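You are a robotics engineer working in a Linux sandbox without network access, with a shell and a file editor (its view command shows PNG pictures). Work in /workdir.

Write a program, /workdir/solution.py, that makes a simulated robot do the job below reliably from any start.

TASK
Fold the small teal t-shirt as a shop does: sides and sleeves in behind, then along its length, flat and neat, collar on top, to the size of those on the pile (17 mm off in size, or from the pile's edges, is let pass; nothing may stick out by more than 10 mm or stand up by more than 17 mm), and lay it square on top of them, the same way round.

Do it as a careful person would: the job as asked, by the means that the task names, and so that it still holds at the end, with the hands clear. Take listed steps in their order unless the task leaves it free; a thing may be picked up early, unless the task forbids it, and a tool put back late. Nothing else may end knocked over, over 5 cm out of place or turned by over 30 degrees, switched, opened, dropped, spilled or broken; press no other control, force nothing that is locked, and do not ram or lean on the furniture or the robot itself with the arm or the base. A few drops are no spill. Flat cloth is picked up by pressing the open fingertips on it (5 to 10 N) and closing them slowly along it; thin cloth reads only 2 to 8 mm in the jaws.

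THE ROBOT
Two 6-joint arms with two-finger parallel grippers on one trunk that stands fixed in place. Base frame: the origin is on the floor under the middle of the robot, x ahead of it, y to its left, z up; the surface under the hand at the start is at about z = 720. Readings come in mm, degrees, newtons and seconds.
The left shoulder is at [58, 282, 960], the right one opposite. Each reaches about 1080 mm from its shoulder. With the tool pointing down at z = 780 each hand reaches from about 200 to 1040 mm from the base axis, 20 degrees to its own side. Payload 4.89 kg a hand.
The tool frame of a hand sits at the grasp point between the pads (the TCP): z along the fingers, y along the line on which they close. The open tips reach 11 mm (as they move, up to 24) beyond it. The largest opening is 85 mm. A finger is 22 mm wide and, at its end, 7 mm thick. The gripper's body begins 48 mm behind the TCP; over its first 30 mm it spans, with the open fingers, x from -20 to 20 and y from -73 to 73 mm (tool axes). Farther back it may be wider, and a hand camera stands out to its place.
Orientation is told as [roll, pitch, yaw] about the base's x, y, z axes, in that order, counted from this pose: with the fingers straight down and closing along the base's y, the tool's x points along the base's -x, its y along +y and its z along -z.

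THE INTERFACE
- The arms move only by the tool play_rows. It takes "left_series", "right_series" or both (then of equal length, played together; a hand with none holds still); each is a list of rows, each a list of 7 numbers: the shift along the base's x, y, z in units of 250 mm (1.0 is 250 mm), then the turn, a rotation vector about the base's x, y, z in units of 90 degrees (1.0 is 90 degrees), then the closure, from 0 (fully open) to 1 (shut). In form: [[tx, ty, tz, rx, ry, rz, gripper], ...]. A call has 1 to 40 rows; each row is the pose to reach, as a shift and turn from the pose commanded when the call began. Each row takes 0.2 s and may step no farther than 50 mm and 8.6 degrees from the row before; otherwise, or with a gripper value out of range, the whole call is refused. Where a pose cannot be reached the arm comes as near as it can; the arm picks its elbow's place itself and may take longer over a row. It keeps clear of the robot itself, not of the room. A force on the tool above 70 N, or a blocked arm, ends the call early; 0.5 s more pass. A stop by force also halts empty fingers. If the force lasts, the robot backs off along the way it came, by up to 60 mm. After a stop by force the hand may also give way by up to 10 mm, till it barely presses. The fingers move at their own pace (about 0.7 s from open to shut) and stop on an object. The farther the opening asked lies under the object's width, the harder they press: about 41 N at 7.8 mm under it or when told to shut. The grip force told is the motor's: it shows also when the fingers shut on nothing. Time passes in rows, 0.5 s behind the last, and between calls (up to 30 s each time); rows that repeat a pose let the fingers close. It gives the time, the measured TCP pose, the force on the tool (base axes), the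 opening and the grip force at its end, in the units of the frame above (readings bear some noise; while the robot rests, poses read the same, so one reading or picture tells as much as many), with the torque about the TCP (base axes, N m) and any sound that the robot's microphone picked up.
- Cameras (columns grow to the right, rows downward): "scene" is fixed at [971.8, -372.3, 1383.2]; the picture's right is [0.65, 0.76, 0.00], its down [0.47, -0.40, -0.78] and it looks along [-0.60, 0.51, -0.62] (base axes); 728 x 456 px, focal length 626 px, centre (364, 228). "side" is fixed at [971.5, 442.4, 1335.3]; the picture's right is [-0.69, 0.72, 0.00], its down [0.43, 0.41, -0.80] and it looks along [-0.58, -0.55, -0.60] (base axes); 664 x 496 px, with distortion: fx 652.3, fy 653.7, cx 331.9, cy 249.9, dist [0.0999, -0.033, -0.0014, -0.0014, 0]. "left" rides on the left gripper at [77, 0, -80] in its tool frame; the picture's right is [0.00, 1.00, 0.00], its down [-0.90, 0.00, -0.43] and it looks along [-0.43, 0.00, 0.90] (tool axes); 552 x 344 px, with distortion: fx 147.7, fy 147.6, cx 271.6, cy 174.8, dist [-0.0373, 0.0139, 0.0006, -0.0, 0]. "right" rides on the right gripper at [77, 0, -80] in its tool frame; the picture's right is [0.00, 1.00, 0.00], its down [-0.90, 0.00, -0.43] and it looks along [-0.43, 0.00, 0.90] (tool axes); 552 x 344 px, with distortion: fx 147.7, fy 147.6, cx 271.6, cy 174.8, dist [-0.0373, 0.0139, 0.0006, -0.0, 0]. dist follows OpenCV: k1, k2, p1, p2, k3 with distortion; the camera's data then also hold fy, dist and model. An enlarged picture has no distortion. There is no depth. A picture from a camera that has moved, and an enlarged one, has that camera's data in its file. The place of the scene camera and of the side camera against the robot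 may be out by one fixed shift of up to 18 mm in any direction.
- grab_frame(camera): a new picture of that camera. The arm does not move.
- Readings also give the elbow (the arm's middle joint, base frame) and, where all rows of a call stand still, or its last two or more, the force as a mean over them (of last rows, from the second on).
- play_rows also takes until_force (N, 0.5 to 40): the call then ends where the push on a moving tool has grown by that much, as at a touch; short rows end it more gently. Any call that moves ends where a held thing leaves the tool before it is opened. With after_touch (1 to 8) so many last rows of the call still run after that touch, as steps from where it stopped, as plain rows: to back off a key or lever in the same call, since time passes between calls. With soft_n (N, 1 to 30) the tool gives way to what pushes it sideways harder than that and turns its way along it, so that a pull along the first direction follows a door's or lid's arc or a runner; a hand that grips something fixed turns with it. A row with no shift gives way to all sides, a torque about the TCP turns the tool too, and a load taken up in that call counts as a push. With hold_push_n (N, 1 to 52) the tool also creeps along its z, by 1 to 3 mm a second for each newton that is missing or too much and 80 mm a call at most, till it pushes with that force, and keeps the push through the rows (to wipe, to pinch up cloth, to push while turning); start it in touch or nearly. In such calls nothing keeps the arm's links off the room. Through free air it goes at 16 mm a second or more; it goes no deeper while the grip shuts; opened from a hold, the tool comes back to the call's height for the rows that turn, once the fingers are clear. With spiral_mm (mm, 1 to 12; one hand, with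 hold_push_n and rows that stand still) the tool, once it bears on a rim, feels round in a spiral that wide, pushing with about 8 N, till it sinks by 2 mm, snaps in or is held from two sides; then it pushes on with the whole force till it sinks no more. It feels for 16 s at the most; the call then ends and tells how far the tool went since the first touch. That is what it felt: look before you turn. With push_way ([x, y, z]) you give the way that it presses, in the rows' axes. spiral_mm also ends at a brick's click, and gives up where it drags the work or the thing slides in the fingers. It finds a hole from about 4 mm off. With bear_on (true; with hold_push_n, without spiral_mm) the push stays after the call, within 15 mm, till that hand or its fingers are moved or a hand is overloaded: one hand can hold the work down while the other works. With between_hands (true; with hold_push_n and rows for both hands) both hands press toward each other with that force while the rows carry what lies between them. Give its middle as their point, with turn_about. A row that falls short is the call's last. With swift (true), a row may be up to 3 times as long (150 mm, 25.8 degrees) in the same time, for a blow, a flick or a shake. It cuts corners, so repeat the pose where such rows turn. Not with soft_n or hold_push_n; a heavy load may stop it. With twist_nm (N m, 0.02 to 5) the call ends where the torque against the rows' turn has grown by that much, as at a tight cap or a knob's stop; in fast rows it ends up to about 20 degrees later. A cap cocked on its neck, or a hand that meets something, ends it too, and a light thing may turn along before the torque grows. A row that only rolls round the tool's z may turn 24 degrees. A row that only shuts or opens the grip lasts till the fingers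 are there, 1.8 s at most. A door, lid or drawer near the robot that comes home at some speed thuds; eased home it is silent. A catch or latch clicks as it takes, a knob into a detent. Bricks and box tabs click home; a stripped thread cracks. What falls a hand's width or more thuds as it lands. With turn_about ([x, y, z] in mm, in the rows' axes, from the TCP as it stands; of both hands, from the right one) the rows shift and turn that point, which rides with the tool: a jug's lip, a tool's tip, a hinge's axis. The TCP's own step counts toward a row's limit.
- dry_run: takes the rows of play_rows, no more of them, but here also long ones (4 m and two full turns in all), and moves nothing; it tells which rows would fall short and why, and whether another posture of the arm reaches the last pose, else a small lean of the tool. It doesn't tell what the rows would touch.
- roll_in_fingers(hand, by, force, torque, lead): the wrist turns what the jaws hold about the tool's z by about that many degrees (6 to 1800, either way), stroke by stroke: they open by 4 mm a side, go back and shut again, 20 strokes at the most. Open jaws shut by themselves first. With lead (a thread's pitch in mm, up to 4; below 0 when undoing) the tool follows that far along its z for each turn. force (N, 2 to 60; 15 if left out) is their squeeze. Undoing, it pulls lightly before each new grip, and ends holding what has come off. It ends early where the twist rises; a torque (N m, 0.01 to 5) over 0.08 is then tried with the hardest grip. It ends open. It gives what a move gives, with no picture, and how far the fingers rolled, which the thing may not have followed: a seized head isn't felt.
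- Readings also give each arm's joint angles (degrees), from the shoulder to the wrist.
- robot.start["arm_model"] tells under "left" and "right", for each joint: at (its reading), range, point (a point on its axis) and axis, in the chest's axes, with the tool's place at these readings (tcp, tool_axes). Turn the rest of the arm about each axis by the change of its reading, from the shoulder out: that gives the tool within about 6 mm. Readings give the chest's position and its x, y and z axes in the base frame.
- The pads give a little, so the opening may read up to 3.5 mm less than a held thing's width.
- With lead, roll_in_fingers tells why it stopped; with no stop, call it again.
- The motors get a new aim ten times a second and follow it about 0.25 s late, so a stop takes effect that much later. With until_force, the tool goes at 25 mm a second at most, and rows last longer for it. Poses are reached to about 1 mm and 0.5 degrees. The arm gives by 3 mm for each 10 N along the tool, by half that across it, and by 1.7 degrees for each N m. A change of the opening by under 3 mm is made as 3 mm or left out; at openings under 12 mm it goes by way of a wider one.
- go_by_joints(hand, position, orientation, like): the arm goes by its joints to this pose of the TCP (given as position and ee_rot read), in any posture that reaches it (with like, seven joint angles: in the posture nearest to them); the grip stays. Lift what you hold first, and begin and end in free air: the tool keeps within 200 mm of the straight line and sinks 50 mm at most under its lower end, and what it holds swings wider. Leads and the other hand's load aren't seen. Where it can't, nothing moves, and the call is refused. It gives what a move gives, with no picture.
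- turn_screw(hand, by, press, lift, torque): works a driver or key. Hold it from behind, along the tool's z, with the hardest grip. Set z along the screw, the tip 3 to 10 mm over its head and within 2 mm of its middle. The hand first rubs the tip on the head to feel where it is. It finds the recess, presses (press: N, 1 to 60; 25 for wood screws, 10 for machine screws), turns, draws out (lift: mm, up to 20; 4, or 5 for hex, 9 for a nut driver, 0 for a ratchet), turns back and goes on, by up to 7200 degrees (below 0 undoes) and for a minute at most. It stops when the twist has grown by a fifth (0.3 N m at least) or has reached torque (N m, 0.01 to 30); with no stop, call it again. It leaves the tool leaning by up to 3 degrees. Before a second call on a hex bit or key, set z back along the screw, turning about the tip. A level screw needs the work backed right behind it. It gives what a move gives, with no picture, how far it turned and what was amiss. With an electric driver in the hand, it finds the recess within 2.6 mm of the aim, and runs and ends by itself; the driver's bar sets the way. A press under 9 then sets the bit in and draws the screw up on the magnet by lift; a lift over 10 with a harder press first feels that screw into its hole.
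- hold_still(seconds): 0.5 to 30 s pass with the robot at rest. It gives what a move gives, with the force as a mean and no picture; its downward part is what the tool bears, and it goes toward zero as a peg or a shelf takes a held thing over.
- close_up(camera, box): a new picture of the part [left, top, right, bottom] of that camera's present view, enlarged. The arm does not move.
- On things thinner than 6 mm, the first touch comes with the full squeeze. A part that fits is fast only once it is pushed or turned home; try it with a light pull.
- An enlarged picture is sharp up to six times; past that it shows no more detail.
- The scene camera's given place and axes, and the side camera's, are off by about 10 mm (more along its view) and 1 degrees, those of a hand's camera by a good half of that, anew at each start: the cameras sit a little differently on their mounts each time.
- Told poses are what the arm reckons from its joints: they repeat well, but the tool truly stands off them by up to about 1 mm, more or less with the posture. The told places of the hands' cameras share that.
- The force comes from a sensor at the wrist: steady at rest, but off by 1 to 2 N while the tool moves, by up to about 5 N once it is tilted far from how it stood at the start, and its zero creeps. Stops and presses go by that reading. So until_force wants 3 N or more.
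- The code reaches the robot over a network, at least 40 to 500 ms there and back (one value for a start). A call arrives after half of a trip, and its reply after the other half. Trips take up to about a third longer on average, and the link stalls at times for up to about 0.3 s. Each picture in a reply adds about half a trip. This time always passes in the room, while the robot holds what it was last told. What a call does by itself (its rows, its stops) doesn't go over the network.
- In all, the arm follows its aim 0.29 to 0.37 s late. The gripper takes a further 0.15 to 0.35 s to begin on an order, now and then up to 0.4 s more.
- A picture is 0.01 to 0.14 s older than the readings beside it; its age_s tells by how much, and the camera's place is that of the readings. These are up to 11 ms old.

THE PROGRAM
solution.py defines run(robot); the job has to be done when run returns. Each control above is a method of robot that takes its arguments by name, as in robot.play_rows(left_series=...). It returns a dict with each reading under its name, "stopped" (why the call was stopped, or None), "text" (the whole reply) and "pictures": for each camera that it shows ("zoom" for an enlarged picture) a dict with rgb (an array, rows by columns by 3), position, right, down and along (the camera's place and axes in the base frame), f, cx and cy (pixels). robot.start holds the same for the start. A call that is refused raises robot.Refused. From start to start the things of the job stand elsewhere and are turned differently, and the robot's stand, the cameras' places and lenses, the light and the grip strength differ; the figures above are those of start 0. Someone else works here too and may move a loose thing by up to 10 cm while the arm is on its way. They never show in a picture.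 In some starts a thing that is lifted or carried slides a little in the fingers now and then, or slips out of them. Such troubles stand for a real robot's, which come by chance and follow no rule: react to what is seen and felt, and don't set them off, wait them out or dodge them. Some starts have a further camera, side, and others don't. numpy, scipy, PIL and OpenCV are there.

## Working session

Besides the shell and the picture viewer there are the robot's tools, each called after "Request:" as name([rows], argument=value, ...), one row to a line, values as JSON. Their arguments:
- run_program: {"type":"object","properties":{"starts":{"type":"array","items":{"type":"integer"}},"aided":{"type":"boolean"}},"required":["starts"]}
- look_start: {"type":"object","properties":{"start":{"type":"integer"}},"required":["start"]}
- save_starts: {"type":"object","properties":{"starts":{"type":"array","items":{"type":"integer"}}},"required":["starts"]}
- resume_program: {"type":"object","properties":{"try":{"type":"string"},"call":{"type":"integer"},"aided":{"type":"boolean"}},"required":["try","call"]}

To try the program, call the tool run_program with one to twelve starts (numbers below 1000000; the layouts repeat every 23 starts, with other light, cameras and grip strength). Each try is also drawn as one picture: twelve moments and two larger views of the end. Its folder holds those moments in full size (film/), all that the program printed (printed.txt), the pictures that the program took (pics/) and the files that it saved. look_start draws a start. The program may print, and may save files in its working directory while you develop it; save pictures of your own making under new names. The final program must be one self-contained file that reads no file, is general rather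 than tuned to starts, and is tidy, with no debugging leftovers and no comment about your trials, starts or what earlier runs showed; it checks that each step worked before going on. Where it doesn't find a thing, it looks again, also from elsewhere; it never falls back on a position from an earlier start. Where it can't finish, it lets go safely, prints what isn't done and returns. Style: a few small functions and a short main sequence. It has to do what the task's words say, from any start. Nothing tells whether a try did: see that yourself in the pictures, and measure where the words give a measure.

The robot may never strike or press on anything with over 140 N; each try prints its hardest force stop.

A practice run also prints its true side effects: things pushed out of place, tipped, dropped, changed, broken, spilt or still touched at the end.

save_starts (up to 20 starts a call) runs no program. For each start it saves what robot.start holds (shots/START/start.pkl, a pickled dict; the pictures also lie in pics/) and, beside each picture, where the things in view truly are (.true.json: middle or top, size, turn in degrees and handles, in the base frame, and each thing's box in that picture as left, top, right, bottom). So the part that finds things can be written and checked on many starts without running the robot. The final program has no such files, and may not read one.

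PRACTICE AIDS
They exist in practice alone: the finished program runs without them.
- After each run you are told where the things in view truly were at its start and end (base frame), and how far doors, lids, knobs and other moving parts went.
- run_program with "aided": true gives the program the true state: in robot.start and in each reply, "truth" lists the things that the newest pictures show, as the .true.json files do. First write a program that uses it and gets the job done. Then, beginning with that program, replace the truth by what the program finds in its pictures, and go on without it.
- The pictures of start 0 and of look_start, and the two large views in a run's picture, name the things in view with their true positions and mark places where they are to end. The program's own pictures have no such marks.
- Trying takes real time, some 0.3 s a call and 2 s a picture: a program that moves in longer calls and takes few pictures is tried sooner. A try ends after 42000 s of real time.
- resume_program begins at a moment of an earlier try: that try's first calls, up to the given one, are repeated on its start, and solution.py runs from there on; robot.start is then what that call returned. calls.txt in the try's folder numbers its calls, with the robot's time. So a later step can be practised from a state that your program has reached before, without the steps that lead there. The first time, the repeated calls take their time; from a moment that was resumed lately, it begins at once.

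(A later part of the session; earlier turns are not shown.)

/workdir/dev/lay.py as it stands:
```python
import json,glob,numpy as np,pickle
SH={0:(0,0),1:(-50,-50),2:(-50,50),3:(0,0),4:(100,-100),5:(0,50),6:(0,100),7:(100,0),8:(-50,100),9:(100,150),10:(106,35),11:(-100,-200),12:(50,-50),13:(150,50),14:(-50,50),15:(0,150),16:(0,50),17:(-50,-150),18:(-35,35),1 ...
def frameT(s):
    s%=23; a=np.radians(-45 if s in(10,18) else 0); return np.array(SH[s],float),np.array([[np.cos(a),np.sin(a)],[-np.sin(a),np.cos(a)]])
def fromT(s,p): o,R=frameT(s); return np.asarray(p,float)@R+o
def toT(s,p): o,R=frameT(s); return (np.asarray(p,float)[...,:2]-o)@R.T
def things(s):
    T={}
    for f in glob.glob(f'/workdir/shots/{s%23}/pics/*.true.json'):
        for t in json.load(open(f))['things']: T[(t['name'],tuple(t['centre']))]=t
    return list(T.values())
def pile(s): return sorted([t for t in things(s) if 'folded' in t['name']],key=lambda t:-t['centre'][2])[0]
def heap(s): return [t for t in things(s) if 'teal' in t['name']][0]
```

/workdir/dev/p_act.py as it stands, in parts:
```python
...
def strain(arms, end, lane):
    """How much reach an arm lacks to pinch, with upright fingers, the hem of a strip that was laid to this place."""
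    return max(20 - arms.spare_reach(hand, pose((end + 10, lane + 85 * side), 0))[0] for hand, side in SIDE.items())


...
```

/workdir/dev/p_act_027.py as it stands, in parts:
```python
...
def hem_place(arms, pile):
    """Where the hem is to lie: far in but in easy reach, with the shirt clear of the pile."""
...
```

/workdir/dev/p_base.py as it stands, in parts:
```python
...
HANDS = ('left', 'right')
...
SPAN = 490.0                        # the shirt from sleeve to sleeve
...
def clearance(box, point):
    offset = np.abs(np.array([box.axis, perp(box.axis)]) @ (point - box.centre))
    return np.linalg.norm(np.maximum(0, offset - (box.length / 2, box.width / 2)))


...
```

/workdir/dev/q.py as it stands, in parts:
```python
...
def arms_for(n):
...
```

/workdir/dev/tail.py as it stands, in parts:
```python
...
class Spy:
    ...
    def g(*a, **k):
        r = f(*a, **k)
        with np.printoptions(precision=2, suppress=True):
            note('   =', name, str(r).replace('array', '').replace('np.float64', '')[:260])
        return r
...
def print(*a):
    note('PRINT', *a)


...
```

```bash
cd /workdir/dev; cat p_base.py
```

```text
"""Folds the teal t-shirt as a shop does and lays it on the pile.

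The shirt is shaken out and laid face down. Its sides and sleeves are turned in, then its hem onto
the collar end. Lifted by that crease and laid from the pile's far edge, it comes to lie collar up.

All places are in a table frame: x runs from the table's front edge inward, y to the left
along that edge from the middle of the free lane, z up from the table top (mm, degrees).
A hand pose is [x, y, z of the shut fingertips, yaw, lean toward x, lean toward y, jaw gap].
"""
from collections import namedtuple
from contextlib import suppress
from functools import partial
from itertools import combinations, product, starmap

import cv2
import numpy as np
from scipy.interpolate import interp1d
from scipy.optimize import least_squares
from scipy.spatial.transform import Rotation

HANDS = ('left', 'right')
SIDE = {'left': 1, 'right': -1}
OTHER = {'left': 'right', 'right': 'left'}
TABLE_Z = 720.0
FINGER = 24.0                       # shut fingertips beyond the TCP
OPEN = 85.0
SPAN = 490.0                        # the shirt from sleeve to sleeve
LENGTH = 439.0                      # and from hem to collar
AREA = 111500.0                     # up to the shoulders it covers at least so much when it lies without pleats
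WALL_GAP = 75.0                     # between the table's right end and the wall
RIM = 13.0                          # a folded shirt's outline lies so far under its top
NUDGE = 42.0                        # the pile may be slid by so much
SPREAD = 25.0                       # the sides' folds open out by so much as the shirt is laid on the pile
TOLERANCE = 17.0
AHEAD, LEFT = np.array([1.0, 0.0]), np.array([0.0, 1.0])
FACING = {'left': -90, 'right': 90}     # yaws at which the jaws close along x, with the cameras outside

Box = namedtuple('Box', 'centre axis length width')
# A point of the cloth's edge, the way out of the cloth there, a yaw to stay near, and the fingers' lean.
Grip = namedtuple('Grip', 'edge outward yaw lean', defaults=[np.zeros(2)])
# How far inside the edge the inner finger lands, the jaw gap, the tilt that lowers the outer finger, the push,
# and the shove inward that makes up for the way the closing finger drags the cloth.
Bite = namedtuple('Bite', 'depth gap tilt force shove', defaults=[0])
# On the crease: the fingers' sideways lean, their forward lean at the end of the lay,
# their distance from the shirt's middle, and that from the line between the hands.
Hold = namedtuple('Hold', 'slant pitch across skew', defaults=[0])
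HEAP = Bite(22.5, 45, 0, 7)
LOOSE_SLEEVE = Bite(28, 40, 0, 7)
HEM = Bite(20, 32, 5, 7)
SIDE_EDGE = Bite(19, 32, 2, 7, 14)
SLEEVE = Bite(21, 32, 3, 7, 10)
STRIP = Bite(23, 35, 7, 9, 13)
CREASE = Bite(33, 41, 9, 10)


class Failed(Exception):
    """A step did not work and cannot be made good."""


class Mishap(Failed):
    """A step went wrong in a way that a fresh start may mend."""


class Slipped(Mishap):
    """The cloth left the fingers while it was carried."""


# ---------------------------------------------------------------- geometry

def unit(v):
    return np.asarray(v, float) / max(np.linalg.norm(v), 1e-9)


def perp(v):
    return np.array([-v[1], v[0]])


def heading(v):
    return np.degrees(np.arctan2(v[1], v[0]))


def toward(angle):
    return np.array([np.cos(np.radians(angle)), np.sin(np.radians(angle))])


def clearance(box, point):
    offset = np.abs(np.array([box.axis, perp(box.axis)]) @ (point - box.centre))
    return np.linalg.norm(np.maximum(0, offset - (box.length / 2, box.width / 2)))


def extreme(points, way):
    if not len(points):
        raise Mishap('the cloth does not lie where it should')
    return points[np.argmax(points @ way)]


def pose(xy, z, yaw=0.0, lean=(0, 0), gap=0.0):
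    return np.array([xy[0], xy[1], z, yaw, lean[0], lean[1], gap], float)


def jaw_yaw(axis, near):
    """The yaw nearest to `near` at which the jaws close along `axis`."""
    return (heading(axis) - near) % 180 - 90 + near


def attitude(turn):
    """The yaw and lean of a turn."""
    axes = turn.as_matrix()
    lean = -unit(axes[:2, 2]) * np.degrees(np.arccos(min(1, axes[2, 2])))
    return (Rotation.from_rotvec([-lean[1], lean[0], 0], degrees=True) * turn).as_rotvec(degrees=True)[2], lean


def tool_pose(poses):
    """TCP positions and turns of hand poses."""
    turn = (Rotation.from_rotvec(poses[:, [5, 4, 4]] * [1, -1, 0], degrees=True)
            * Rotation.from_rotvec(poses[:, [3, 3, 3]] * [0, 0, 1], degrees=True))
    axes = turn.as_matrix()
    tcp = poses[:, :3] + FINGER * axes[:, :, 2]
    tcp[:, 2] += 9 * np.abs(axes[:, 2, 0])
    return tcp, turn


# ---------------------------------------------------------------- arms

class Arms:
    """Moves both hands and takes their pictures, in the table frame."""

    def __init__(self, robot):
        self.robot, self.reading = robot, robot.start
        self.mount = {hand: np.zeros(6) for hand in HANDS}
        self.at = {hand: pose((0, 0), 0, gap=OPEN) for hand in HANDS}
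        self.origin, self.turn = np.array([0, 0, TABLE_Z]), Rotation.identity()
        self.wall = np.array([-50, -2000])      # the corner at which the wall on the right begins
        self.last_view = None
        self.shift_frame((0, 0), 0)

    def shift_frame(self, origin, angle):
        self.origin = self.origin + self.turn.apply([*origin, 0])
        self.turn = self.turn * Rotation.from_euler('z', angle, degrees=True)
        self.base = {hand: self.local([60, 420 * SIDE[hand], 960]) for hand in HANDS}
        for hand in HANDS:
            self.resync(hand)

    def local(self, point):
        return self.turn.inv().apply(np.asarray(point) - self.origin)

    def resync(self, hand):
        """Takes the hand's pose from the last reading."""
        turn = self.turn.inv() * Rotation.from_euler('xyz', self.reading[hand + '_ee_rot'], degrees=True)
        axes = turn.as_matrix()
        tip = self.local(self.reading[hand + '_position']) - FINGER * axes[:, 2]
        self.at[hand] = pose(tip, tip[2] - 9 * abs(axes[2, 0]), *attitude(turn), self.at[hand][6])

    def joints(self, hand, poses):
        """The places of the elbow and the three wrist joints at these poses, and the arm's stretch."""
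        tcp, turn = tool_pose(np.atleast_2d(poses))
        back = turn.as_matrix()[:, :, 2]
        third = tcp + 242 * back - self.base[hand]
        plane = (np.arctan2(third[:, 1], third[:, 0])
                 + SIDE[hand] * np.arcsin(np.minimum(1, 134 / np.hypot(third[:, 0], third[:, 1]))))
        ahead, across = np.c_[np.cos(plane), np.sin(plane), 0 * plane], np.c_[-np.sin(plane), np.cos(plane), 0 * plane]
        link = np.cross(across, back)
        second = third - 100 * link / np.linalg.norm(link, axis=1, keepdims=True)
        first = second + 134 * SIDE[hand] * across
        stretch = np.linalg.norm(first, axis=1)
        rise = (np.arctan2(first[:, 2], (first * ahead).sum(1))
                + np.arccos(np.clip((stretch ** 2 + 425 ** 2 - 392 ** 2) / (850 * stretch), -1, 1)))
        elbow = 425 * (np.cos(rise)[:, None] * ahead + np.outer(np.sin(rise), [0, 0, 1]))
        return np.array([elbow, first, second, third]) + self.base[hand], stretch

    def spare_reach(self, hand, poses):
        return 817 - self.joints(hand, poses)[1]

    def room(self, hand, poses):
        """How far the arm is from the shoulders, the chest and the wall."""
        joints, stretch = self.joints(hand, poses)
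        wrist = (joints[1:] - self.local([0, 0, 0])) @ self.turn.as_matrix().T
        arm = np.vstack([np.linspace(joints[0], joints[1], 9), joints[2:]])
        return np.min([stretch - 170, np.linalg.norm((joints[3] - self.base[hand])[:, :2], axis=1) - 170,
                       np.linalg.norm((joints[1:] - self.base[OTHER[hand]])[..., :2], axis=2).min(0) - 300,
                       np.maximum(wrist[..., 0] - 210, np.abs(wrist[..., 1]) - 360).min(0),
                       np.maximum(arm[..., 1] - self.wall[1], self.wall[0] - arm[..., 0]).min(0) - 74], 0)

    def roomy(self, paths):
        """The paths, with the tools' lean changed, for all alike, as little as gives the arms room."""
        changes = np.zeros((33 * 33, 7))
        changes[:, 4:6] = np.mgrid[-48:49:3, -48:49:3].reshape(2, -1).T
        best = [changes[0] * 0]
        for index in range(25, 201, 25):
            if all(self.room(hand, path[index])[0] > 0 for hand, path in paths.items()):
                best.append(best[0])
                continue
            cost = (changes ** 2 + (changes - best[-1]) ** 2 / 2).sum(1)
            for hand, path in paths.items():
                options = path[index] + changes
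                too_flat = np.linalg.norm(options[:, 4:6], axis=1) > 46
                cost += 20 * np.minimum(0, self.room(hand, options)) ** 2 + 1e4 * too_flat
            best.append(changes[np.argmin(cost)])
        change = interp1d(range(0, 201, 25), best, axis=0)(range(201))
        return {hand: self.leaned(hand, path + change) for hand, path in paths.items()}

    def shortfall(self, hand, poses, margin=11):
        """How much reach or room the arm lacks at these poses."""
        return np.max([margin - self.spare_reach(hand, poses), 1 - self.room(hand, poses), np.zeros(len(poses))], 0)

    def leaned(self, hand, poses):
        """The poses, leaning away from the arm as far as reach demands."""
        poses = np.array(poses, float, ndmin=2)
        out = poses[:, :2] - self.base[hand][:2]
        out /= np.linalg.norm(out, axis=1, keepdims=True) + 1e-9
        steepest = np.interp(poses[:, 2], [0, 220], [45, 72])
        for _ in range(180):
            short = (self.spare_reach(hand, poses) < 10) & ((poses[:, 4:6] * out).sum(1) < steepest)
            if not short.any():
                break
            poses[short, 4:6] += 0.5 * out[short]
        return poses

    def reaches(self, hand, target):
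        target = self.leaned(hand, target)
        return np.linalg.norm(target[0, 4:6]) <= 36 and self.spare_reach(hand, target)[0] > 5

    def plan(self, ways, step):
        """Rows through each hand's waypoints, within the limits of a step."""
        rows = {hand: [self.at[hand]] for hand in ways}
        for leg, limit in enumerate(np.broadcast_to(step, len(next(iter(ways.values()))))):
            if all(np.allclose(way[leg][:6], [self.at[hand], *way][leg][:6]) for hand, way in ways.items()):
                for hand, way in ways.items():      # only a row that stands quite still waits for the fingers
                    rows[hand].append(np.r_[rows[hand][-1][:6], way[leg][6]])
                continue
            fine = self.roomy({hand: np.linspace(rows[hand][-1], way[leg], 201) for hand, way in ways.items()})
            cost = np.full(200, 1e-9)
            for poses in fine.values():
                tcp, turn = tool_pose(poses)
                cost = np.max([cost, np.linalg.norm(np.diff(tcp, axis=0), axis=1) / limit,
                               np.degrees((turn[1:] * turn[:-1].inv()).magnitude()) / 7.6], axis=0)
            total = np.r_[0, np.cumsum(cost)]
            marks = np.linspace(0, total[-1], int(np.ceil(total[-1])) + 1)[1:]
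            for hand, poses in fine.items():
                rows[hand] += list(np.stack([np.interp(marks, total, column) for column in poses.T], 1))
        return {hand: np.array(poses[1:]) for hand, poses in rows.items()}

    def series(self, rows):
        arguments = {}
        for hand, poses in rows.items():
            tcp, turn = tool_pose(np.vstack([self.at[hand], poses]))
            shifts = self.turn.apply(tcp[1:] - tcp[0]) / 250
            turns = self.turn.apply((turn[1:] * turn[0].inv()).as_rotvec(degrees=True)) / 90
            arguments[hand + '_series'] = np.c_[shifts, turns, np.clip(1 - poses[:, 6] / OPEN, 0, 1)].tolist()
        return arguments

    def can_move(self, ways):
        rows = {hand: poses[:40] for hand, poses in self.plan(ways, 48).items()}
        return 'short' not in self.robot.dry_run(**self.series(rows))['text']

    def move(self, ways, step=48, **options):
        """Moves through the waypoints; False where the move was stopped or fell short."""
        rows = self.plan(ways, step)
        for first in range(0, len(next(iter(rows.values()))), 40):
            part = {hand: poses[first:first + 40] for hand, poses in rows.items()}
            self.reading = self.robot.play_rows(**self.series(part), **options)
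            self.at.update({hand: poses[-1] for hand, poses in part.items()})
            if self.reading['stopped'] or 'short' in self.reading['text']:
                for hand in part:
                    self.resync(hand)
                return False
        return True

    def shifted(self, hand, xy=(0, 0), up=0, gap=None):
        target = self.at[hand] + pose(xy, up)
        target[6] = target[6] if gap is None else gap
        return target

    def raised(self, hand, z):
        return self.shifted(hand, up=max(0, z - self.at[hand][2]))

    def holds(self, hand):
        return 0.4 < self.reading[hand + '_grip_width'] < 20

    def push(self, hand):
        return self.reading[hand + '_force'][2]

    def picture(self, hand):
        """An enlarged picture of the part of a hand camera's view that the fingers leave free."""
        lens = self.robot.start['pictures'][hand]
        box = np.array([-1.03, -1.1, 1.03, 0.19]) * lens['f'] + [lens['cx'], lens['cy']] * 2
        reply = self.robot.close_up(camera=hand, box=[int(max(0, side)) for side in box])
        return dict(reply['pictures']['zoom'], hand=hand)

    def wide_picture(self, hand):
        return dict(self.robot.grab_frame(camera=hand)['pictures'][hand], hand=hand)

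    def camera(self, picture, mount=None):
        """Place and axes (as columns) of a picture's camera, corrected for how it sits on its mount."""
        mount = self.mount[picture['hand']] if mount is None else mount
        axes = self.turn.inv().as_matrix() @ np.c_[picture['right'], picture['down'], picture['along']]
        return (self.local(picture['position']) + axes @ mount[:3],
                axes @ Rotation.from_rotvec(mount[3:], degrees=True).as_matrix())


# ---------------------------------------------------------------- seeing

def top_view(arms, picture, z, centre=(250, 0), half=(480, 640), res=2.0):
    """The picture laid onto the plane at height z: colours (black where unseen) and each pixel's place."""
    grid = np.dstack(np.meshgrid(*[np.arange(c - h, c + h, res) for c, h in zip(centre, half)], indexing='ij'))
    place, axes = arms.camera(picture)
    ray = (np.dstack([grid, np.full(grid.shape[:2], z)]) - place) @ axes
    flat = np.clip(ray[..., :2] / np.maximum(ray[..., 2:], 1), -2.3, 2.3)
    k1, k2 = picture.get('dist', (0, 0))[:2]
    r2 = (flat ** 2).sum(2, keepdims=True)
    pixel = flat * (1 + k1 * r2 + k2 * r2 ** 2) * picture['f'] + [picture['cx'] - 0.5, picture['cy'] - 0.5]
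    rgb = cv2.remap(np.maximum(picture['rgb'], 1), pixel.astype(np.float32), None, cv2.INTER_LINEAR)
    return rgb.astype(np.float32), grid


def seen(rgb, margin=3):
    return cv2.erode((rgb.min(2) >= 1).astype(np.uint8), np.ones((2 * margin + 1,) * 2)) > 0


def channels(rgb):
    return cv2.GaussianBlur(rgb, (0, 0), 0.8).transpose(2, 0, 1)


def is_teal(rgb):
    """Where the picture is teal, allowing for its colour cast and its compressed highlights."""
    red, green, blue = channels(rgb)
    grey = (red > 0.8 * green) & (red < 1.12 * green) & (green > 60) & (green < 210)
    cast = np.median(red[grey] / green[grey]) if grey.sum() > 200 else 0.95
    true_red, true_green = (np.minimum(light, 200) - 55 * np.log(1 - np.clip(light - 200, 0, 53) / 56)
                            for light in (red, green))
    return ((true_red < 0.81 * cast * true_green - 2) & (red < 0.93 * cast * green)
            & (blue > 0.75 * green) & (blue < 1.38 * green))


def blobs(mask):
    """The filled patches of a mask, largest first."""
    mask = cv2.morphologyEx(mask.astype(np.uint8), cv2.MORPH_OPEN, np.ones((3, 3)))
    contours = cv2.findContours(mask, cv2.RETR_EXTERNAL, cv2.CHAIN_APPROX_SIMPLE)[0]
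    return [cv2.drawContours(np.zeros_like(mask), [contour], 0, 1, -1) > 0
            for contour in sorted(contours, key=cv2.contourArea, reverse=True)[:6]]


def shirt_in(arms, pictures, z, **window):
    """The places, 2 mm apart, that the shirt covers (None where it is not in view), and whether all of it shows."""
    teal = covered = np.False_
    for picture in pictures:
        rgb, grid = top_view(arms, picture, z, **window)
        teal, covered = teal | is_teal(rgb) & ~covered, covered | seen(rgb)
    patches = blobs(teal)
    if not patches or patches[0].sum() < 400:
        return None, False
    return grid[patches[0]], covered[patches[0]].all()


def shirt_points(arms, picture, z=6, **window):
    return shirt_in(arms, [picture], z, **window)[0]


def shows_print(arms, picture):
    """Whether the shirt's yellow print faces up."""
    rgb, grid = top_view(arms, picture, 6)
    red, green, blue = channels(rgb)
    shirt = cv2.morphologyEx(blobs(is_teal(rgb))[0].astype(np.uint8), cv2.MORPH_CLOSE, np.ones((41, 41))) > 0
    return ((red > 1.4 * blue) & (green > 1.3 * blue) & shirt & (grid[..., 0] > 10)).sum() > 300


def profile(points, centre, axis, stations):
    """The right and left bound of the points at these stations along an axis."""
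    along, across = (points - centre) @ axis, (points - centre) @ perp(axis)
    slices = [across[np.abs(along - station) <= max(3, np.abs(along - station).min())] for station in stations]
    return np.array([(part.min() - 1, part.max() + 1) for part in slices])


def fit_box(points, axis, band=(0.15, 0.75)):
    """The box whose sides follow those of the points within a band of their length."""
    centre = points.mean(0)
    for _ in range(3):
        along = (points - centre) @ axis
        ends = np.partition(along, (6, -7))[[6, -7]]
        stations = ends[0] + np.linspace(*band, 21) * (ends[1] - ends[0])
        bounds = profile(points, centre, axis, stations)
        middle = bounds.mean(1)
        slope = np.median([(middle[j] - middle[i]) / (stations[j] - stations[i])
                           for i, j in combinations(range(21), 2)])
        offset = np.median(middle - slope * (stations - ends.mean()))
        centre, axis = centre + axis * ends.mean() + perp(axis) * offset, unit(axis + slope * perp(axis))
    return Box(centre, axis, ends[1] - ends[0] + 3, np.median(np.diff(bounds)))


def features(arms, picture):
    """Rays (in the camera's axes), descriptors and directions of a picture's distinct spots."""
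    rgb, grid = top_view(arms, picture, 15, (130, 0), (520, 640), 1.6)
    grey = np.clip(np.log(rgb.mean(2) + 12) * 90 - 240, 0, 255).astype(np.uint8)
    finder = cv2.SIFT_create(1000, contrastThreshold=0.01)
    spots, descriptors = finder.detectAndCompute(grey, seen(rgb, 7).astype(np.uint8))
    places = grid[0, 0] + (np.array([spot.pt[::-1] for spot in spots]).reshape(-1, 2) - 0.25) * 1.6
    place, axes = arms.camera(picture)
    rays = (np.c_[places, np.full(len(places), 15)] - place) @ axes
    return rays / np.linalg.norm(rays, axis=1, keepdims=True), descriptors, np.radians([spot.angle for spot in spots])


def ray_misses(camera_a, camera_b, rays_a, rays_b):
    """By how many pixels pairs of rays fail to meet."""
    a, b, baseline = rays_a @ camera_a[1].T, rays_b @ camera_b[1].T, camera_b[0] - camera_a[0]
    return 250 * np.cross(a, b) @ baseline / np.sqrt((np.cross(baseline, a) ** 2 + np.cross(baseline, b) ** 2).sum(1))


def calibrate(arms, pictures):
    """Finds how the hand cameras sit on their mounts, so that rays to the same spot meet."""
    found = [(index, features(arms, picture)) for index, picture in enumerate(pictures)]
    pairs = []
    for (i, a), (j, b) in combinations([entry for entry in found if len(entry[1][0]) > 10], 2):
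        match = np.array([(best.queryIdx, best.trainIdx) for best, second in cv2.BFMatcher().knnMatch(a[1], b[1], k=2)
                          if best.distance < 0.8 * second.distance], int).reshape(-1, 2).T
        rays = a[0][match[0]], b[0][match[1]]
        good = ((np.abs(ray_misses(arms.camera(pictures[i]), arms.camera(pictures[j]), *rays)) < 9)
                & (np.cos(a[2][match[0]] - b[2][match[1]]) > 0.95))
        pairs.append((i, j, rays[0][good], rays[1][good]))

    def residuals(mounts, scale):
        cameras = [arms.camera(p, mounts.reshape(2, 6)[HANDS.index(p['hand'])]) for p in pictures]
        miss = np.concatenate([[]] + [ray_misses(cameras[i], cameras[j], a, b) for i, j, a, b in pairs])
        return np.r_[scale * np.sign(miss) * np.sqrt(np.log1p((miss / scale) ** 2)),
                     mounts / np.tile([13, 13, 25, 1.3, 1.3, 1.3], 2)]

    mounts = np.zeros(12)
    for scale in (2, 0.4):
        mounts = least_squares(residuals, mounts, args=(scale,)).x
    arms.mount = dict(zip(HANDS, mounts.reshape(2, 6)))


def find_edge(arms, pictures, heap):
    """The table's front edge, as the floor's straight border: its point before the heap and its normal's angle."""
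    border = []
    for picture in pictures:
        rgb, grid = top_view(arms, picture, 0, heap, (600, 600), 3)
        red, green, blue = channels(rgb)
        floor = ((red > 1.15 * green) & (red > 1.45 * blue)).astype(np.uint8)
        floor = cv2.morphologyEx(floor, cv2.MORPH_OPEN, np.ones((3, 3))) > 0
        border.append(grid[floor & ~np.roll(floor, -1, 0) & seen(rgb)] + [1.5, 0] - heap)
    border = np.vstack(border)
    bins = np.arange(-500, -100, 2)
    votes = {angle: np.convolve(np.histogram(border @ toward(angle), bins)[0], [1, 2, 2, 2, 1], 'same')
             for angle in np.arange(-70, 70, 0.5)}
    angle = max(votes, key=lambda key: votes[key].max())
    if votes[angle].max() < 120:
        return None
    return heap + toward(angle) * (bins[votes[angle].argmax()] + 1), angle


def pile_points(arms, picture, z):
    """The places and colours of the pile's top shirt: the nearest coloured patch of its size on the right."""
    rgb, grid = top_view(arms, picture, z)
    colour = cv2.GaussianBlur(rgb, (0, 0), 0.8)
    tint = colour / (colour.sum(2, keepdims=True) + 3)
    vivid = (np.ptp(colour, axis=2) > 0.45 * colour.max(2) + 3) & ~is_teal(rgb) & (grid[..., 0] > 15)
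    patches = [patch for patch in blobs(vivid) if 6000 < patch.sum() < 22000 and grid[patch][:, 1].mean() < 0]
    if not patches:
        return None
    patch = max(patches, key=lambda patch: grid[patch][:, 1].mean())
    top = blobs(patch & (np.linalg.norm(tint - np.median(tint[patch], 0), axis=2) < 0.085))[0]
    if not seen(rgb)[top].all():
        return None
    return grid[top], top, rgb


def pile_box(points, top, rgb):
    """The pile's box, its axis toward the end that shows the collar's seams."""
    corners = cv2.boxPoints(cv2.minAreaRect(points.astype(np.float32)))
    axis = unit(max(corners[1] - corners[0], corners[2] - corners[1], key=np.linalg.norm))
    shade = np.log(cv2.GaussianBlur(rgb.sum(2), (0, 0), 1) + 9)
    seams = np.abs(shade - cv2.GaussianBlur(shade, (0, 0), 3))[top]
    inner = (cv2.erode(top.astype(np.uint8), np.ones((13, 13))) > 0)[top]
    along, across = (points - points.mean(0)) @ axis, (points - points.mean(0)) @ perp(axis)
    score = [seams[inner & (way * along > 30) & (np.abs(across) < 55)].mean() for way in (1, -1)]
    box = fit_box(points, axis if score[0] > score[1] else -axis)
    return box._replace(length=box.length + 5, width=box.width + 8)     # the rounded rim lies in shade


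def left_bound(arms, pictures, beyond):
    """Where, left of `beyond`, other things begin on the table; they show as sharp edges in several pictures."""
    cluttered = 0
    for picture in pictures:
        rgb, grid = top_view(arms, picture, 10, (250, 0), (225, 600))
        shade = np.log(cv2.GaussianBlur(rgb.sum(2), (0, 0), 1) + 30)
        sharp = (np.hypot(*np.gradient(shade)) > 0.09) & seen(rgb, 5)
        cluttered = cluttered + cv2.dilate(sharp.astype(np.uint8), np.ones((5, 5)))
    taken = grid[0, :, 1][(cluttered >= 2).sum(0) > 20]
    return taken[taken > beyond].min(initial=600) + 6


def table_end(arms, pictures, beyond):
    """Where, right of `beyond`, the table ends: the strongest straight step in shade that the pictures share."""
    steps = 0
    for picture in pictures:
        rgb, grid = top_view(arms, picture, 0, (250, beyond - 200), (230, 200))
        step = np.diff(np.log(cv2.GaussianBlur(rgb, (0, 0), 1.5) + 20), axis=1) * seen(rgb, 7)[:, 1:, None]
        steps = steps + np.abs(np.clip(step, -0.03, 0.03).mean(0)).sum(1)
    return grid[0, np.argmax(steps), 1]
```

```bash
cd /workdir/dev; cat q.py mock2.py; cat variants.py
```

```text
import lay,pickle,numpy as np
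exec(open('p_base.py').read()); exec(open('p_act.py').read())
class R: pass
def arms_for(n):
    r=R(); r.start=pickle.load(open(f'/workdir/shots/{n}/start.pkl','rb')); a=Arms(r)
    pl=lay.pile(n); c=lay.toT(n,pl['centre'][:2])-[430,0]; ang=pl['yaw']+90+(45 if n in(10,18) else 0); ax=toward(ang)
    a.shift_frame(lay.fromT(n,(430,0)),-45 if n in(10,18) else 0)
    half=(abs(ax[0])*189+abs(ax[1])*229)/2
    lane=min(max((a.base['left'][1]+a.base['right'][1])/2,c[1]+half+SPAN/2+45),404-SPAN/2-25)
    a.shift_frame((0,lane),0); a.wall[1]=-555-lane
    return a,Box(c-[0,lane],ax,229,189),lane
import sys,os,pickle,numpy as np,cv2,importlib.util
from scipy.spatial.transform import Rotation as Rot
import lay
os.chdir('/tmp')
class Refused(Exception): pass
SD={'left':1,'right':-1}
def links(hand,tcp,M):
    back=M[:,2]; s=SD[hand]; base=np.array([60,420*s,960.]); wrist=tcp+242*back; d=wrist-base
    a=np.arctan2(d[1],d[0])+s*np.arcsin(min(1,134/np.hypot(d[0],d[1])))
    f=np.array([np.cos(a),np.sin(a),0]); across=np.array([-np.sin(a),np.cos(a),0]); link=np.cross(across,back); link/=np.linalg.norm(link)
    w2=wrist-100*link; w1=w2+s*127*across; u,v=(w1-base)@f,w1[2]-960; D=np.hypot(u,v)
    b=np.arctan2(v,u)+np.arccos(np.clip((425**2+D*D-392**2)/(2*425*D),-1,1)); el=base+425*(np.cos(b)*f+[0,0,np.sin(b)]); inn=-s*across
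    j6=np.degrees(np.arctan2(-link@M[:,1],link@M[:,0]))
    return [(base+138*inn,el+138*inn),(el,el+160*inn),(el+7*inn,w1),(w1,w2+20*inn),(w2-20*link,wrist),(wrist+20*back,tcp+100*back),(tcp+100*back,tcp+20*back),(tcp+100*back,tcp+85*back-80*M[:,0])],817-D,j6,D
RAD=np.array([62,66,52,50,48,45,28,18])
def pts(L): t=np.linspace(0,1,10)[:,None]; return np.array([a+(b-a)*t for a,b in L])
class Mock:
    Refused=Refused
    def __init__(s,n):
        s.n=n; s.start=pickle.load(open(f'/workdir/shots/{n%23}/start.pkl','rb')); s.t=0; s.k=0; s.warn=[]
        s.p={h:np.array(s.start[h+'_position'],float) for h in SD}; s.R={h:Rot.from_euler('xyz',s.start[h+'_ee_rot'],degrees=True) for h in SD}; s.g={h:0 for h in SD}
    def rep(s,text=''):
        r={'t':s.t,'stopped':None,'text':text,'pictures':{'zoom':{}}}
        for h in s.p: r.update({h+'_position':s.p[h].tolist(),h+'_ee_rot':s.R[h].as_euler('xyz',degrees=True).tolist(),h+'_force':[0,0,5*(s.p[h][2]<760)],h+'_grip_width':round(max(3,85*(1-s.g[h])),1)})
        return r
    def go(s,S,dry,kw):
        p0=dict(s.p); R0=dict(s.R); p=dict(p0); R=dict(R0); n=len(next(iter(S.values()))); W={}
        assert n<=40 and all(len(v)==n for v in S.values())
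        def w(k,v,i): W[k]=min(W.get(k,(1e9,)),(round(v),i))
        for i in range(n if 'until_force' not in kw else min(n,5 if len(S)==2 else 11)):
            for h,v in S.items():
                q=p0[h]+np.array(v[i][:3])*250; Q=Rot.from_rotvec(np.array(v[i][3:6])*np.pi/2)*R0[h]
                if np.linalg.norm(q-p[h])>50 or np.degrees((Q*R[h].inv()).magnitude())>8.6 or not 0<=v[i][6]<=1: w('REFUSED',0,i)
                p[h],R[h]=q,Q
                if not dry: s.g[h]=v[i][6]
            L={h:links(h,p[h],R[h].as_matrix()) for h in SD}; P={h:pts(L[h][0]) for h in SD}
            for h in S:
                if L[h][1]<1: w('short '+h,L[h][1],i)
                if L[h][3]<125: w('short near '+h,L[h][3],i)
                if abs(L[h][2])>172: w('J6 '+h,-abs(L[h][2]),i)
                T=lay.toT(s.n,P[h]); c=np.where(T[...,0]>385-RAD[:,None],T[...,1]+560-RAD[:,None],1e3)
                if c.min()<20: w(f'wall {h} {c.min(1).argmin()}',c.min(),i)
                c=P[h][3:,:,0]-130-RAD[3:,None]+1e3*(np.abs(P[h][3:,:,1])>300)
                if c.min()<20: w('chest '+h,c.min(),i)
            D=np.linalg.norm(P['left'][:,None,:,None]-P['right'][None,:,None,:],axis=4).min((2,3))-RAD[:,None]-RAD[None]
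            if D.min()<18: w('arms%d%d'%np.unravel_index(D.argmin(),D.shape),D.min(),i)
        if not dry:
            s.p,s.R=p,R; s.t+=n*.2+.5
            if W:
                import inspect
                s.warn.append((s.k,'>'.join(f.function for f in inspect.stack()[3:8][::-1] if f.function not in('move','carry','run','_run','g','call','<lambda>','carried','laid','turned')),W))
        return W
    def play_rows(s,left_series=None,right_series=None,**kw):
        s.k+=1; s.go({h:v for h,v in(('left',left_series),('right',right_series)) if v},False,kw); return dict(s.rep(),stopped='force' if 'until_force' in kw else None)
    def dry_run(s,left_series=None,right_series=None):
        s.k+=1; W=s.go({h:v for h,v in(('left',left_series),('right',right_series)) if v},True,{})
        return s.rep('short' if any(k.startswith(('short','chest')) or k.startswith('arms') and v[0]<5 for k,v in W.items()) else '')
    def close_up(s,camera,box): s.k+=1; return s.rep()
    def grab_frame(s,camera): s.k+=1; return dict(s.rep(),pictures={camera:{}})
    def hold_still(s,seconds): s.k+=1; return s.rep()
OUT=np.array([(158,0),(158,250),(198,242),(243,325),(125,385),(50,425),(0,415)],float); OUT=np.vstack([OUT,(OUT*[-1,1])[::-1][1:]])
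def fill(poly,res=2):
    lo=poly.min(0)-4; m=np.zeros(((np.ptp(poly,axis=0)+8)/res).astype(int)[::-1],np.uint8); cv2.fillPoly(m,[((poly-lo)/res).round().astype(np.int32)],1)
    return np.argwhere(m)[:,::-1]*res+lo
TPL=fill(OUT)
def setup(n):
    spec=importlib.util.spec_from_file_location('sol','/workdir/solution.py'); S=importlib.util.module_from_spec(spec); spec.loader.exec_module(S)
    m=Mock(n); hp=lay.heap(n); pl=lay.pile(n); st={'pts':fill(np.array(hp['corners'])[:,:2]),'lays':0}
    A=lambda:S._ARMS[0]
    loc=lambda p:A().local(np.c_[p,np.zeros(len(p))])[:,:2]
    glo=lambda p:(A().turn.apply(np.c_[p,np.zeros(len(p))])+A().origin)[:,:2]
    def shirt_points(arms,picture,z=6,centre=(250,0),half=(480,640),res=2):
        p=loc(st['pts']); p=p[(np.abs(p-centre)<half).all(1)]; return p if len(p)>50 else None
    def find_edge(arms,pictures,heap):
        h=lay.toT(n,glo(heap[None])[0]); e=loc(np.array([lay.fromT(n,(430,h[1])),lay.fromT(n,(530,h[1]))])); return e[0],S.heading(e[1]-e[0])
    def pile():
        c=loc(np.array([pl['centre'][:2],pl['centre'][:2]+S.toward(pl['yaw']+90)])); ax=c[1]-c[0]; return S.Box(c[0],ax*np.sign(ax[0]),229,189)
    S.shirt_points=shirt_points; S.shirt_in=lambda arms,P,z,**w:(shirt_points(arms,None,z,**w),len(P)>int(os.environ.get('CUT',0))); S.find_edge=find_edge; S.calibrate=lambda *a:None; S.pile_points=lambda *a:[pile().centre[None]]; S.pile_box=lambda *a:pile(); S.shows_print=lambda *a:False; S.lies_flat=lambda *a:True; S.lies_smooth=lambda *a:True; S.check_result=lambda *a:None; S.hem_corners=lambda *a:None; S.open_hem=lambda points,outward:{h:S.extreme(points,outward+S.LEFT*SD[h]*.8) for h in SD}
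    S.pile_height=lambda *a:62
    S.table_end=lambda arms,*a:loc(np.array([lay.fromT(n,(600,-480))]))[0,1]
    S.left_bound=lambda arms,*a:loc(np.array([lay.fromT(n,(600,404))]))[0,1]
    def wrap(name,f):
        g0=getattr(S,name); setattr(S,name,lambda *a,**k:f(g0,*a,**k))
    def laid(f,arms,*a,**k):
        r=f(arms,*a,**k); st['lays']+=1; st['lane']=a[1][1]; x=arms.at['left'][0]
        st['pts']=glo(np.c_[x+10-TPL[:,1]*1.035,TPL[:,0]+a[1][1]] if abs(arms.at['left'][3]-arms.at['right'][3])<90 else np.c_[x-255+TPL[:,1]*.75,TPL[:,0]]); return r
    wrap('hang_and_lay',laid)
    def turned(f,arms,targets,*a,**k):
        h=list(targets)[0]; a0=np.mean([arms.at[h][:2] for h in targets],0); b=np.mean([t[:2] for t in targets.values()],0); r=f(arms,targets,*a,**k); p=loc(st['pts'])
        nrm=np.array([0,SD[h]]) if len(targets)==1 else np.array([1,0]); d=p@nrm-(93+SD[h]*st['lane'] if len(targets)==1 else (a0+b)[0]/2)
        if len(targets)==1 and a0[0]>250: d=d*(p[:,0]>a0[0]-60)
        st['pts']=glo(p-2*np.maximum(d,0)[:,None]*nrm); return r
    wrap('turn_over',turned)
    def slid(f,arms,p,h,shift):
        pl['centre']=np.array(pl['centre'],float); pl['centre'][:2]=glo((p.centre+shift)[None])[0]; return f(arms,p,h,shift)
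    wrap('slide_pile',slid)
    return S,m,st,loc
if __name__=='__main__':
    for n in map(int,sys.argv[1:]):
        if os.path.exists('log.txt'): os.remove('log.txt')
        S,m,st,loc=setup(n); S.run(m); log=open('log.txt').read()
        print('==',n,'t %.0f calls %d'%(m.t,m.k),'origin',lay.toT(n,S._ARMS[0].origin).round(),'packet',np.ptp(loc(st['pts']),axis=0).round(),[l[5:] for l in log.split('\n') if 'hem_place' in l or '= hold' in l or 'PRINT' in l],log[log.index('Traceback'):][-250:].replace('\n',' ') if 'Traceback' in log else '')
        for w in m.warn: print('  ',*w)
V={}
```

```bash
cd /workdir/dev; cat > hp.py <<'E'
from q import *
import sys
for n in range(23):
    a,pile,lane=arms_for(n)
    try: g=hem_place(a,pile)
    except Failed as e: print(n,'fail'); continue
    gap=min(clearance(pile,(x,g[1]-(SPAN/2 if x<g[0]-250 else 165))) for x in range(0,g[0],20))
    mins=min(strain(a,390,l) for l in range(-100,1,10))
    print(n,g,'strain',round(strain(a,*g)),'gap',round(gap),'min strain',round(mins),'pile',pile.centre.round(),'lane',round(lane), {h:a.base[h][:2].round().tolist() for h in HANDS})
E
python3 hp.py; grep -n "def hem_place" -A22 p_act_027.py
```

```text
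0 (450, -10) strain 30 gap 55 min strain -64 pile [ 324. -398.] lane 108 {'left': [-370.0, 312.0], 'right': [-370.0, -528.0]}
1 (480, 0) strain 5 gap 43 min strain -112 pile [ 175. -388.] lane 134 {'left': [-320.0, 336.0], 'right': [-320.0, -504.0]}
2 (470, 0) strain 27 gap 49 min strain -93 pile [ 214. -388.] lane 95 {'left': [-320.0, 275.0], 'right': [-320.0, -565.0]}
3 (450, 0) strain 28 gap 45 min strain -66 pile [ 209. -392.] lane 94 {'left': [-370.0, 326.0], 'right': [-370.0, -514.0]}
4 (430, 0) strain 76 gap 25 min strain 27 pile [ 227. -376.] lane 134 {'left': [-470.0, 386.0], 'right': [-470.0, -454.0]}
5 (430, -30) strain 40 gap 59 min strain -30 pile [ 339. -378.] lane 134 {'left': [-370.0, 236.0], 'right': [-370.0, -604.0]}
6 (430, -20) strain 73 gap 51 min strain -5 pile [ 326. -338.] lane 134 {'left': [-370.0, 186.0], 'right': [-370.0, -654.0]}
7 (410, -10) strain 96 gap 52 min strain 39 pile [ 312. -357.] lane 134 {'left': [-470.0, 286.0], 'right': [-470.0, -554.0]}
8 (430, -10) strain 31 gap 63 min strain -54 pile [ 306. -396.] lane 123 {'left': [-320.0, 197.0], 'right': [-320.0, -643.0]}
9 (390, -90) strain 108 gap 36 min strain 103 pile [ 294. -405.] lane 125 {'left': [-470.0, 145.0], 'right': [-470.0, -695.0]}
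10 fail
11 (480, 0) strain -48 gap 88 min strain -127 pile [ 333. -437.] lane 134 {'left': [-270.0, 486.0], 'right': [-270.0, -354.0]}
12 (430, -40) strain 29 gap 53 min strain -20 pile [ 272. -409.] lane 122 {'left': [-420.0, 348.0], 'right': [-420.0, -492.0]}
13 (430, -10) strain 182 gap 75 min strain 105 pile [ 227. -412.] lane 134 {'left': [-520.0, 236.0], 'right': [-520.0, -604.0]}
14 (470, -10) strain 31 gap 50 min strain -85 pile [ 193. -403.] lane 113 {'left': [-320.0, 257.0], 'right': [-320.0, -583.0]}
15 (420, 0) strain 106 gap 56 min strain 22 pile [ 277. -363.] lane 134 {'left': [-370.0, 136.0], 'right': [-370.0, -704.0]}
16 (430, -20) strain 45 gap 54 min strain -30 pile [ 260. -387.] lane 134 {'left': [-370.0, 236.0], 'right': [-370.0, -604.0]}
17 (410, 0) strain -89 gap 47 min strain -107 pile [ 259. -368.] lane 134 {'left': [-320.0, 436.0], 'right': [-320.0, -404.0]}
18 (390, 0) strain 137 gap 53 min strain 137 pile [ 286. -354.] lane 134 {'left': [-635.0, 205.0], 'right': [-41.0, -389.0]}
19 (480, 0) strain 17 gap 69 min strain -68 pile [ 327. -414.] lane 100 {'left': [-370.0, 420.0], 'right': [-370.0, -420.0]}
20 (390, 0) strain 108 gap 23 min strain 60 pile [ 237. -356.] lane 134 {'left': [-470.0, 236.0], 'right': [-470.0, -604.0]}
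21 (480, 0) strain 5 gap 38 min strain -112 pile [ 270. -377.] lane 134 {'left': [-320.0, 336.0], 'right': [-320.0, -504.0]}
22 (430, -10) strain 31 gap 64 min strain -20 pile [ 203. -408.] lane 98 {'left': [-420.0, 372.0], 'right': [-420.0, -468.0]}
252:def hem_place(arms, pile):
253-    """Where the hem is to lie: far in but in easy reach, with the shirt clear of the pile."""
254-    def drawback(place):
255-        end, lane = place
256-        gap = min(clearance(pile, (x, lane - (SPAN / 2 if x < end - 250 else 165))) for x in range(0, end, 20))
257-        strain = max(20 - arms.spare_reach(hand, pose((end + 10, lane + 85 * SIDE[hand]), 0))[0] for hand in HANDS)
258-        return (3 * max(0, 50 - gap) + np.interp(strain, [30, 110, 400], [0, 50, 3000])
259-                + np.interp(end, [360, 390, 430, 480], [215, 65, 20, 0]) - 0.1 * lane)
260-
261-    end, lane = min(product([360, *range(390, 481, 10)], range(-100, 1, 10)), key=drawback)
262-    if not all(arms.reaches(hand, pose((end - 30, lane + 140 * SIDE[hand]), 8)) for hand in HANDS):
263-        raise Failed('the arms do not both reach far enough over the table to fold the shirt')
264-    return end, lane
265-
266-
267-def open_hem(points, outward):
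268-    corners = hem_corners(points, outward)
269-    if not corners:
270-        raise Mishap('the hem does not lie open')
271-    return corners
272-
273-
274-def lay_by_hem(arms, points, way, goal):
```

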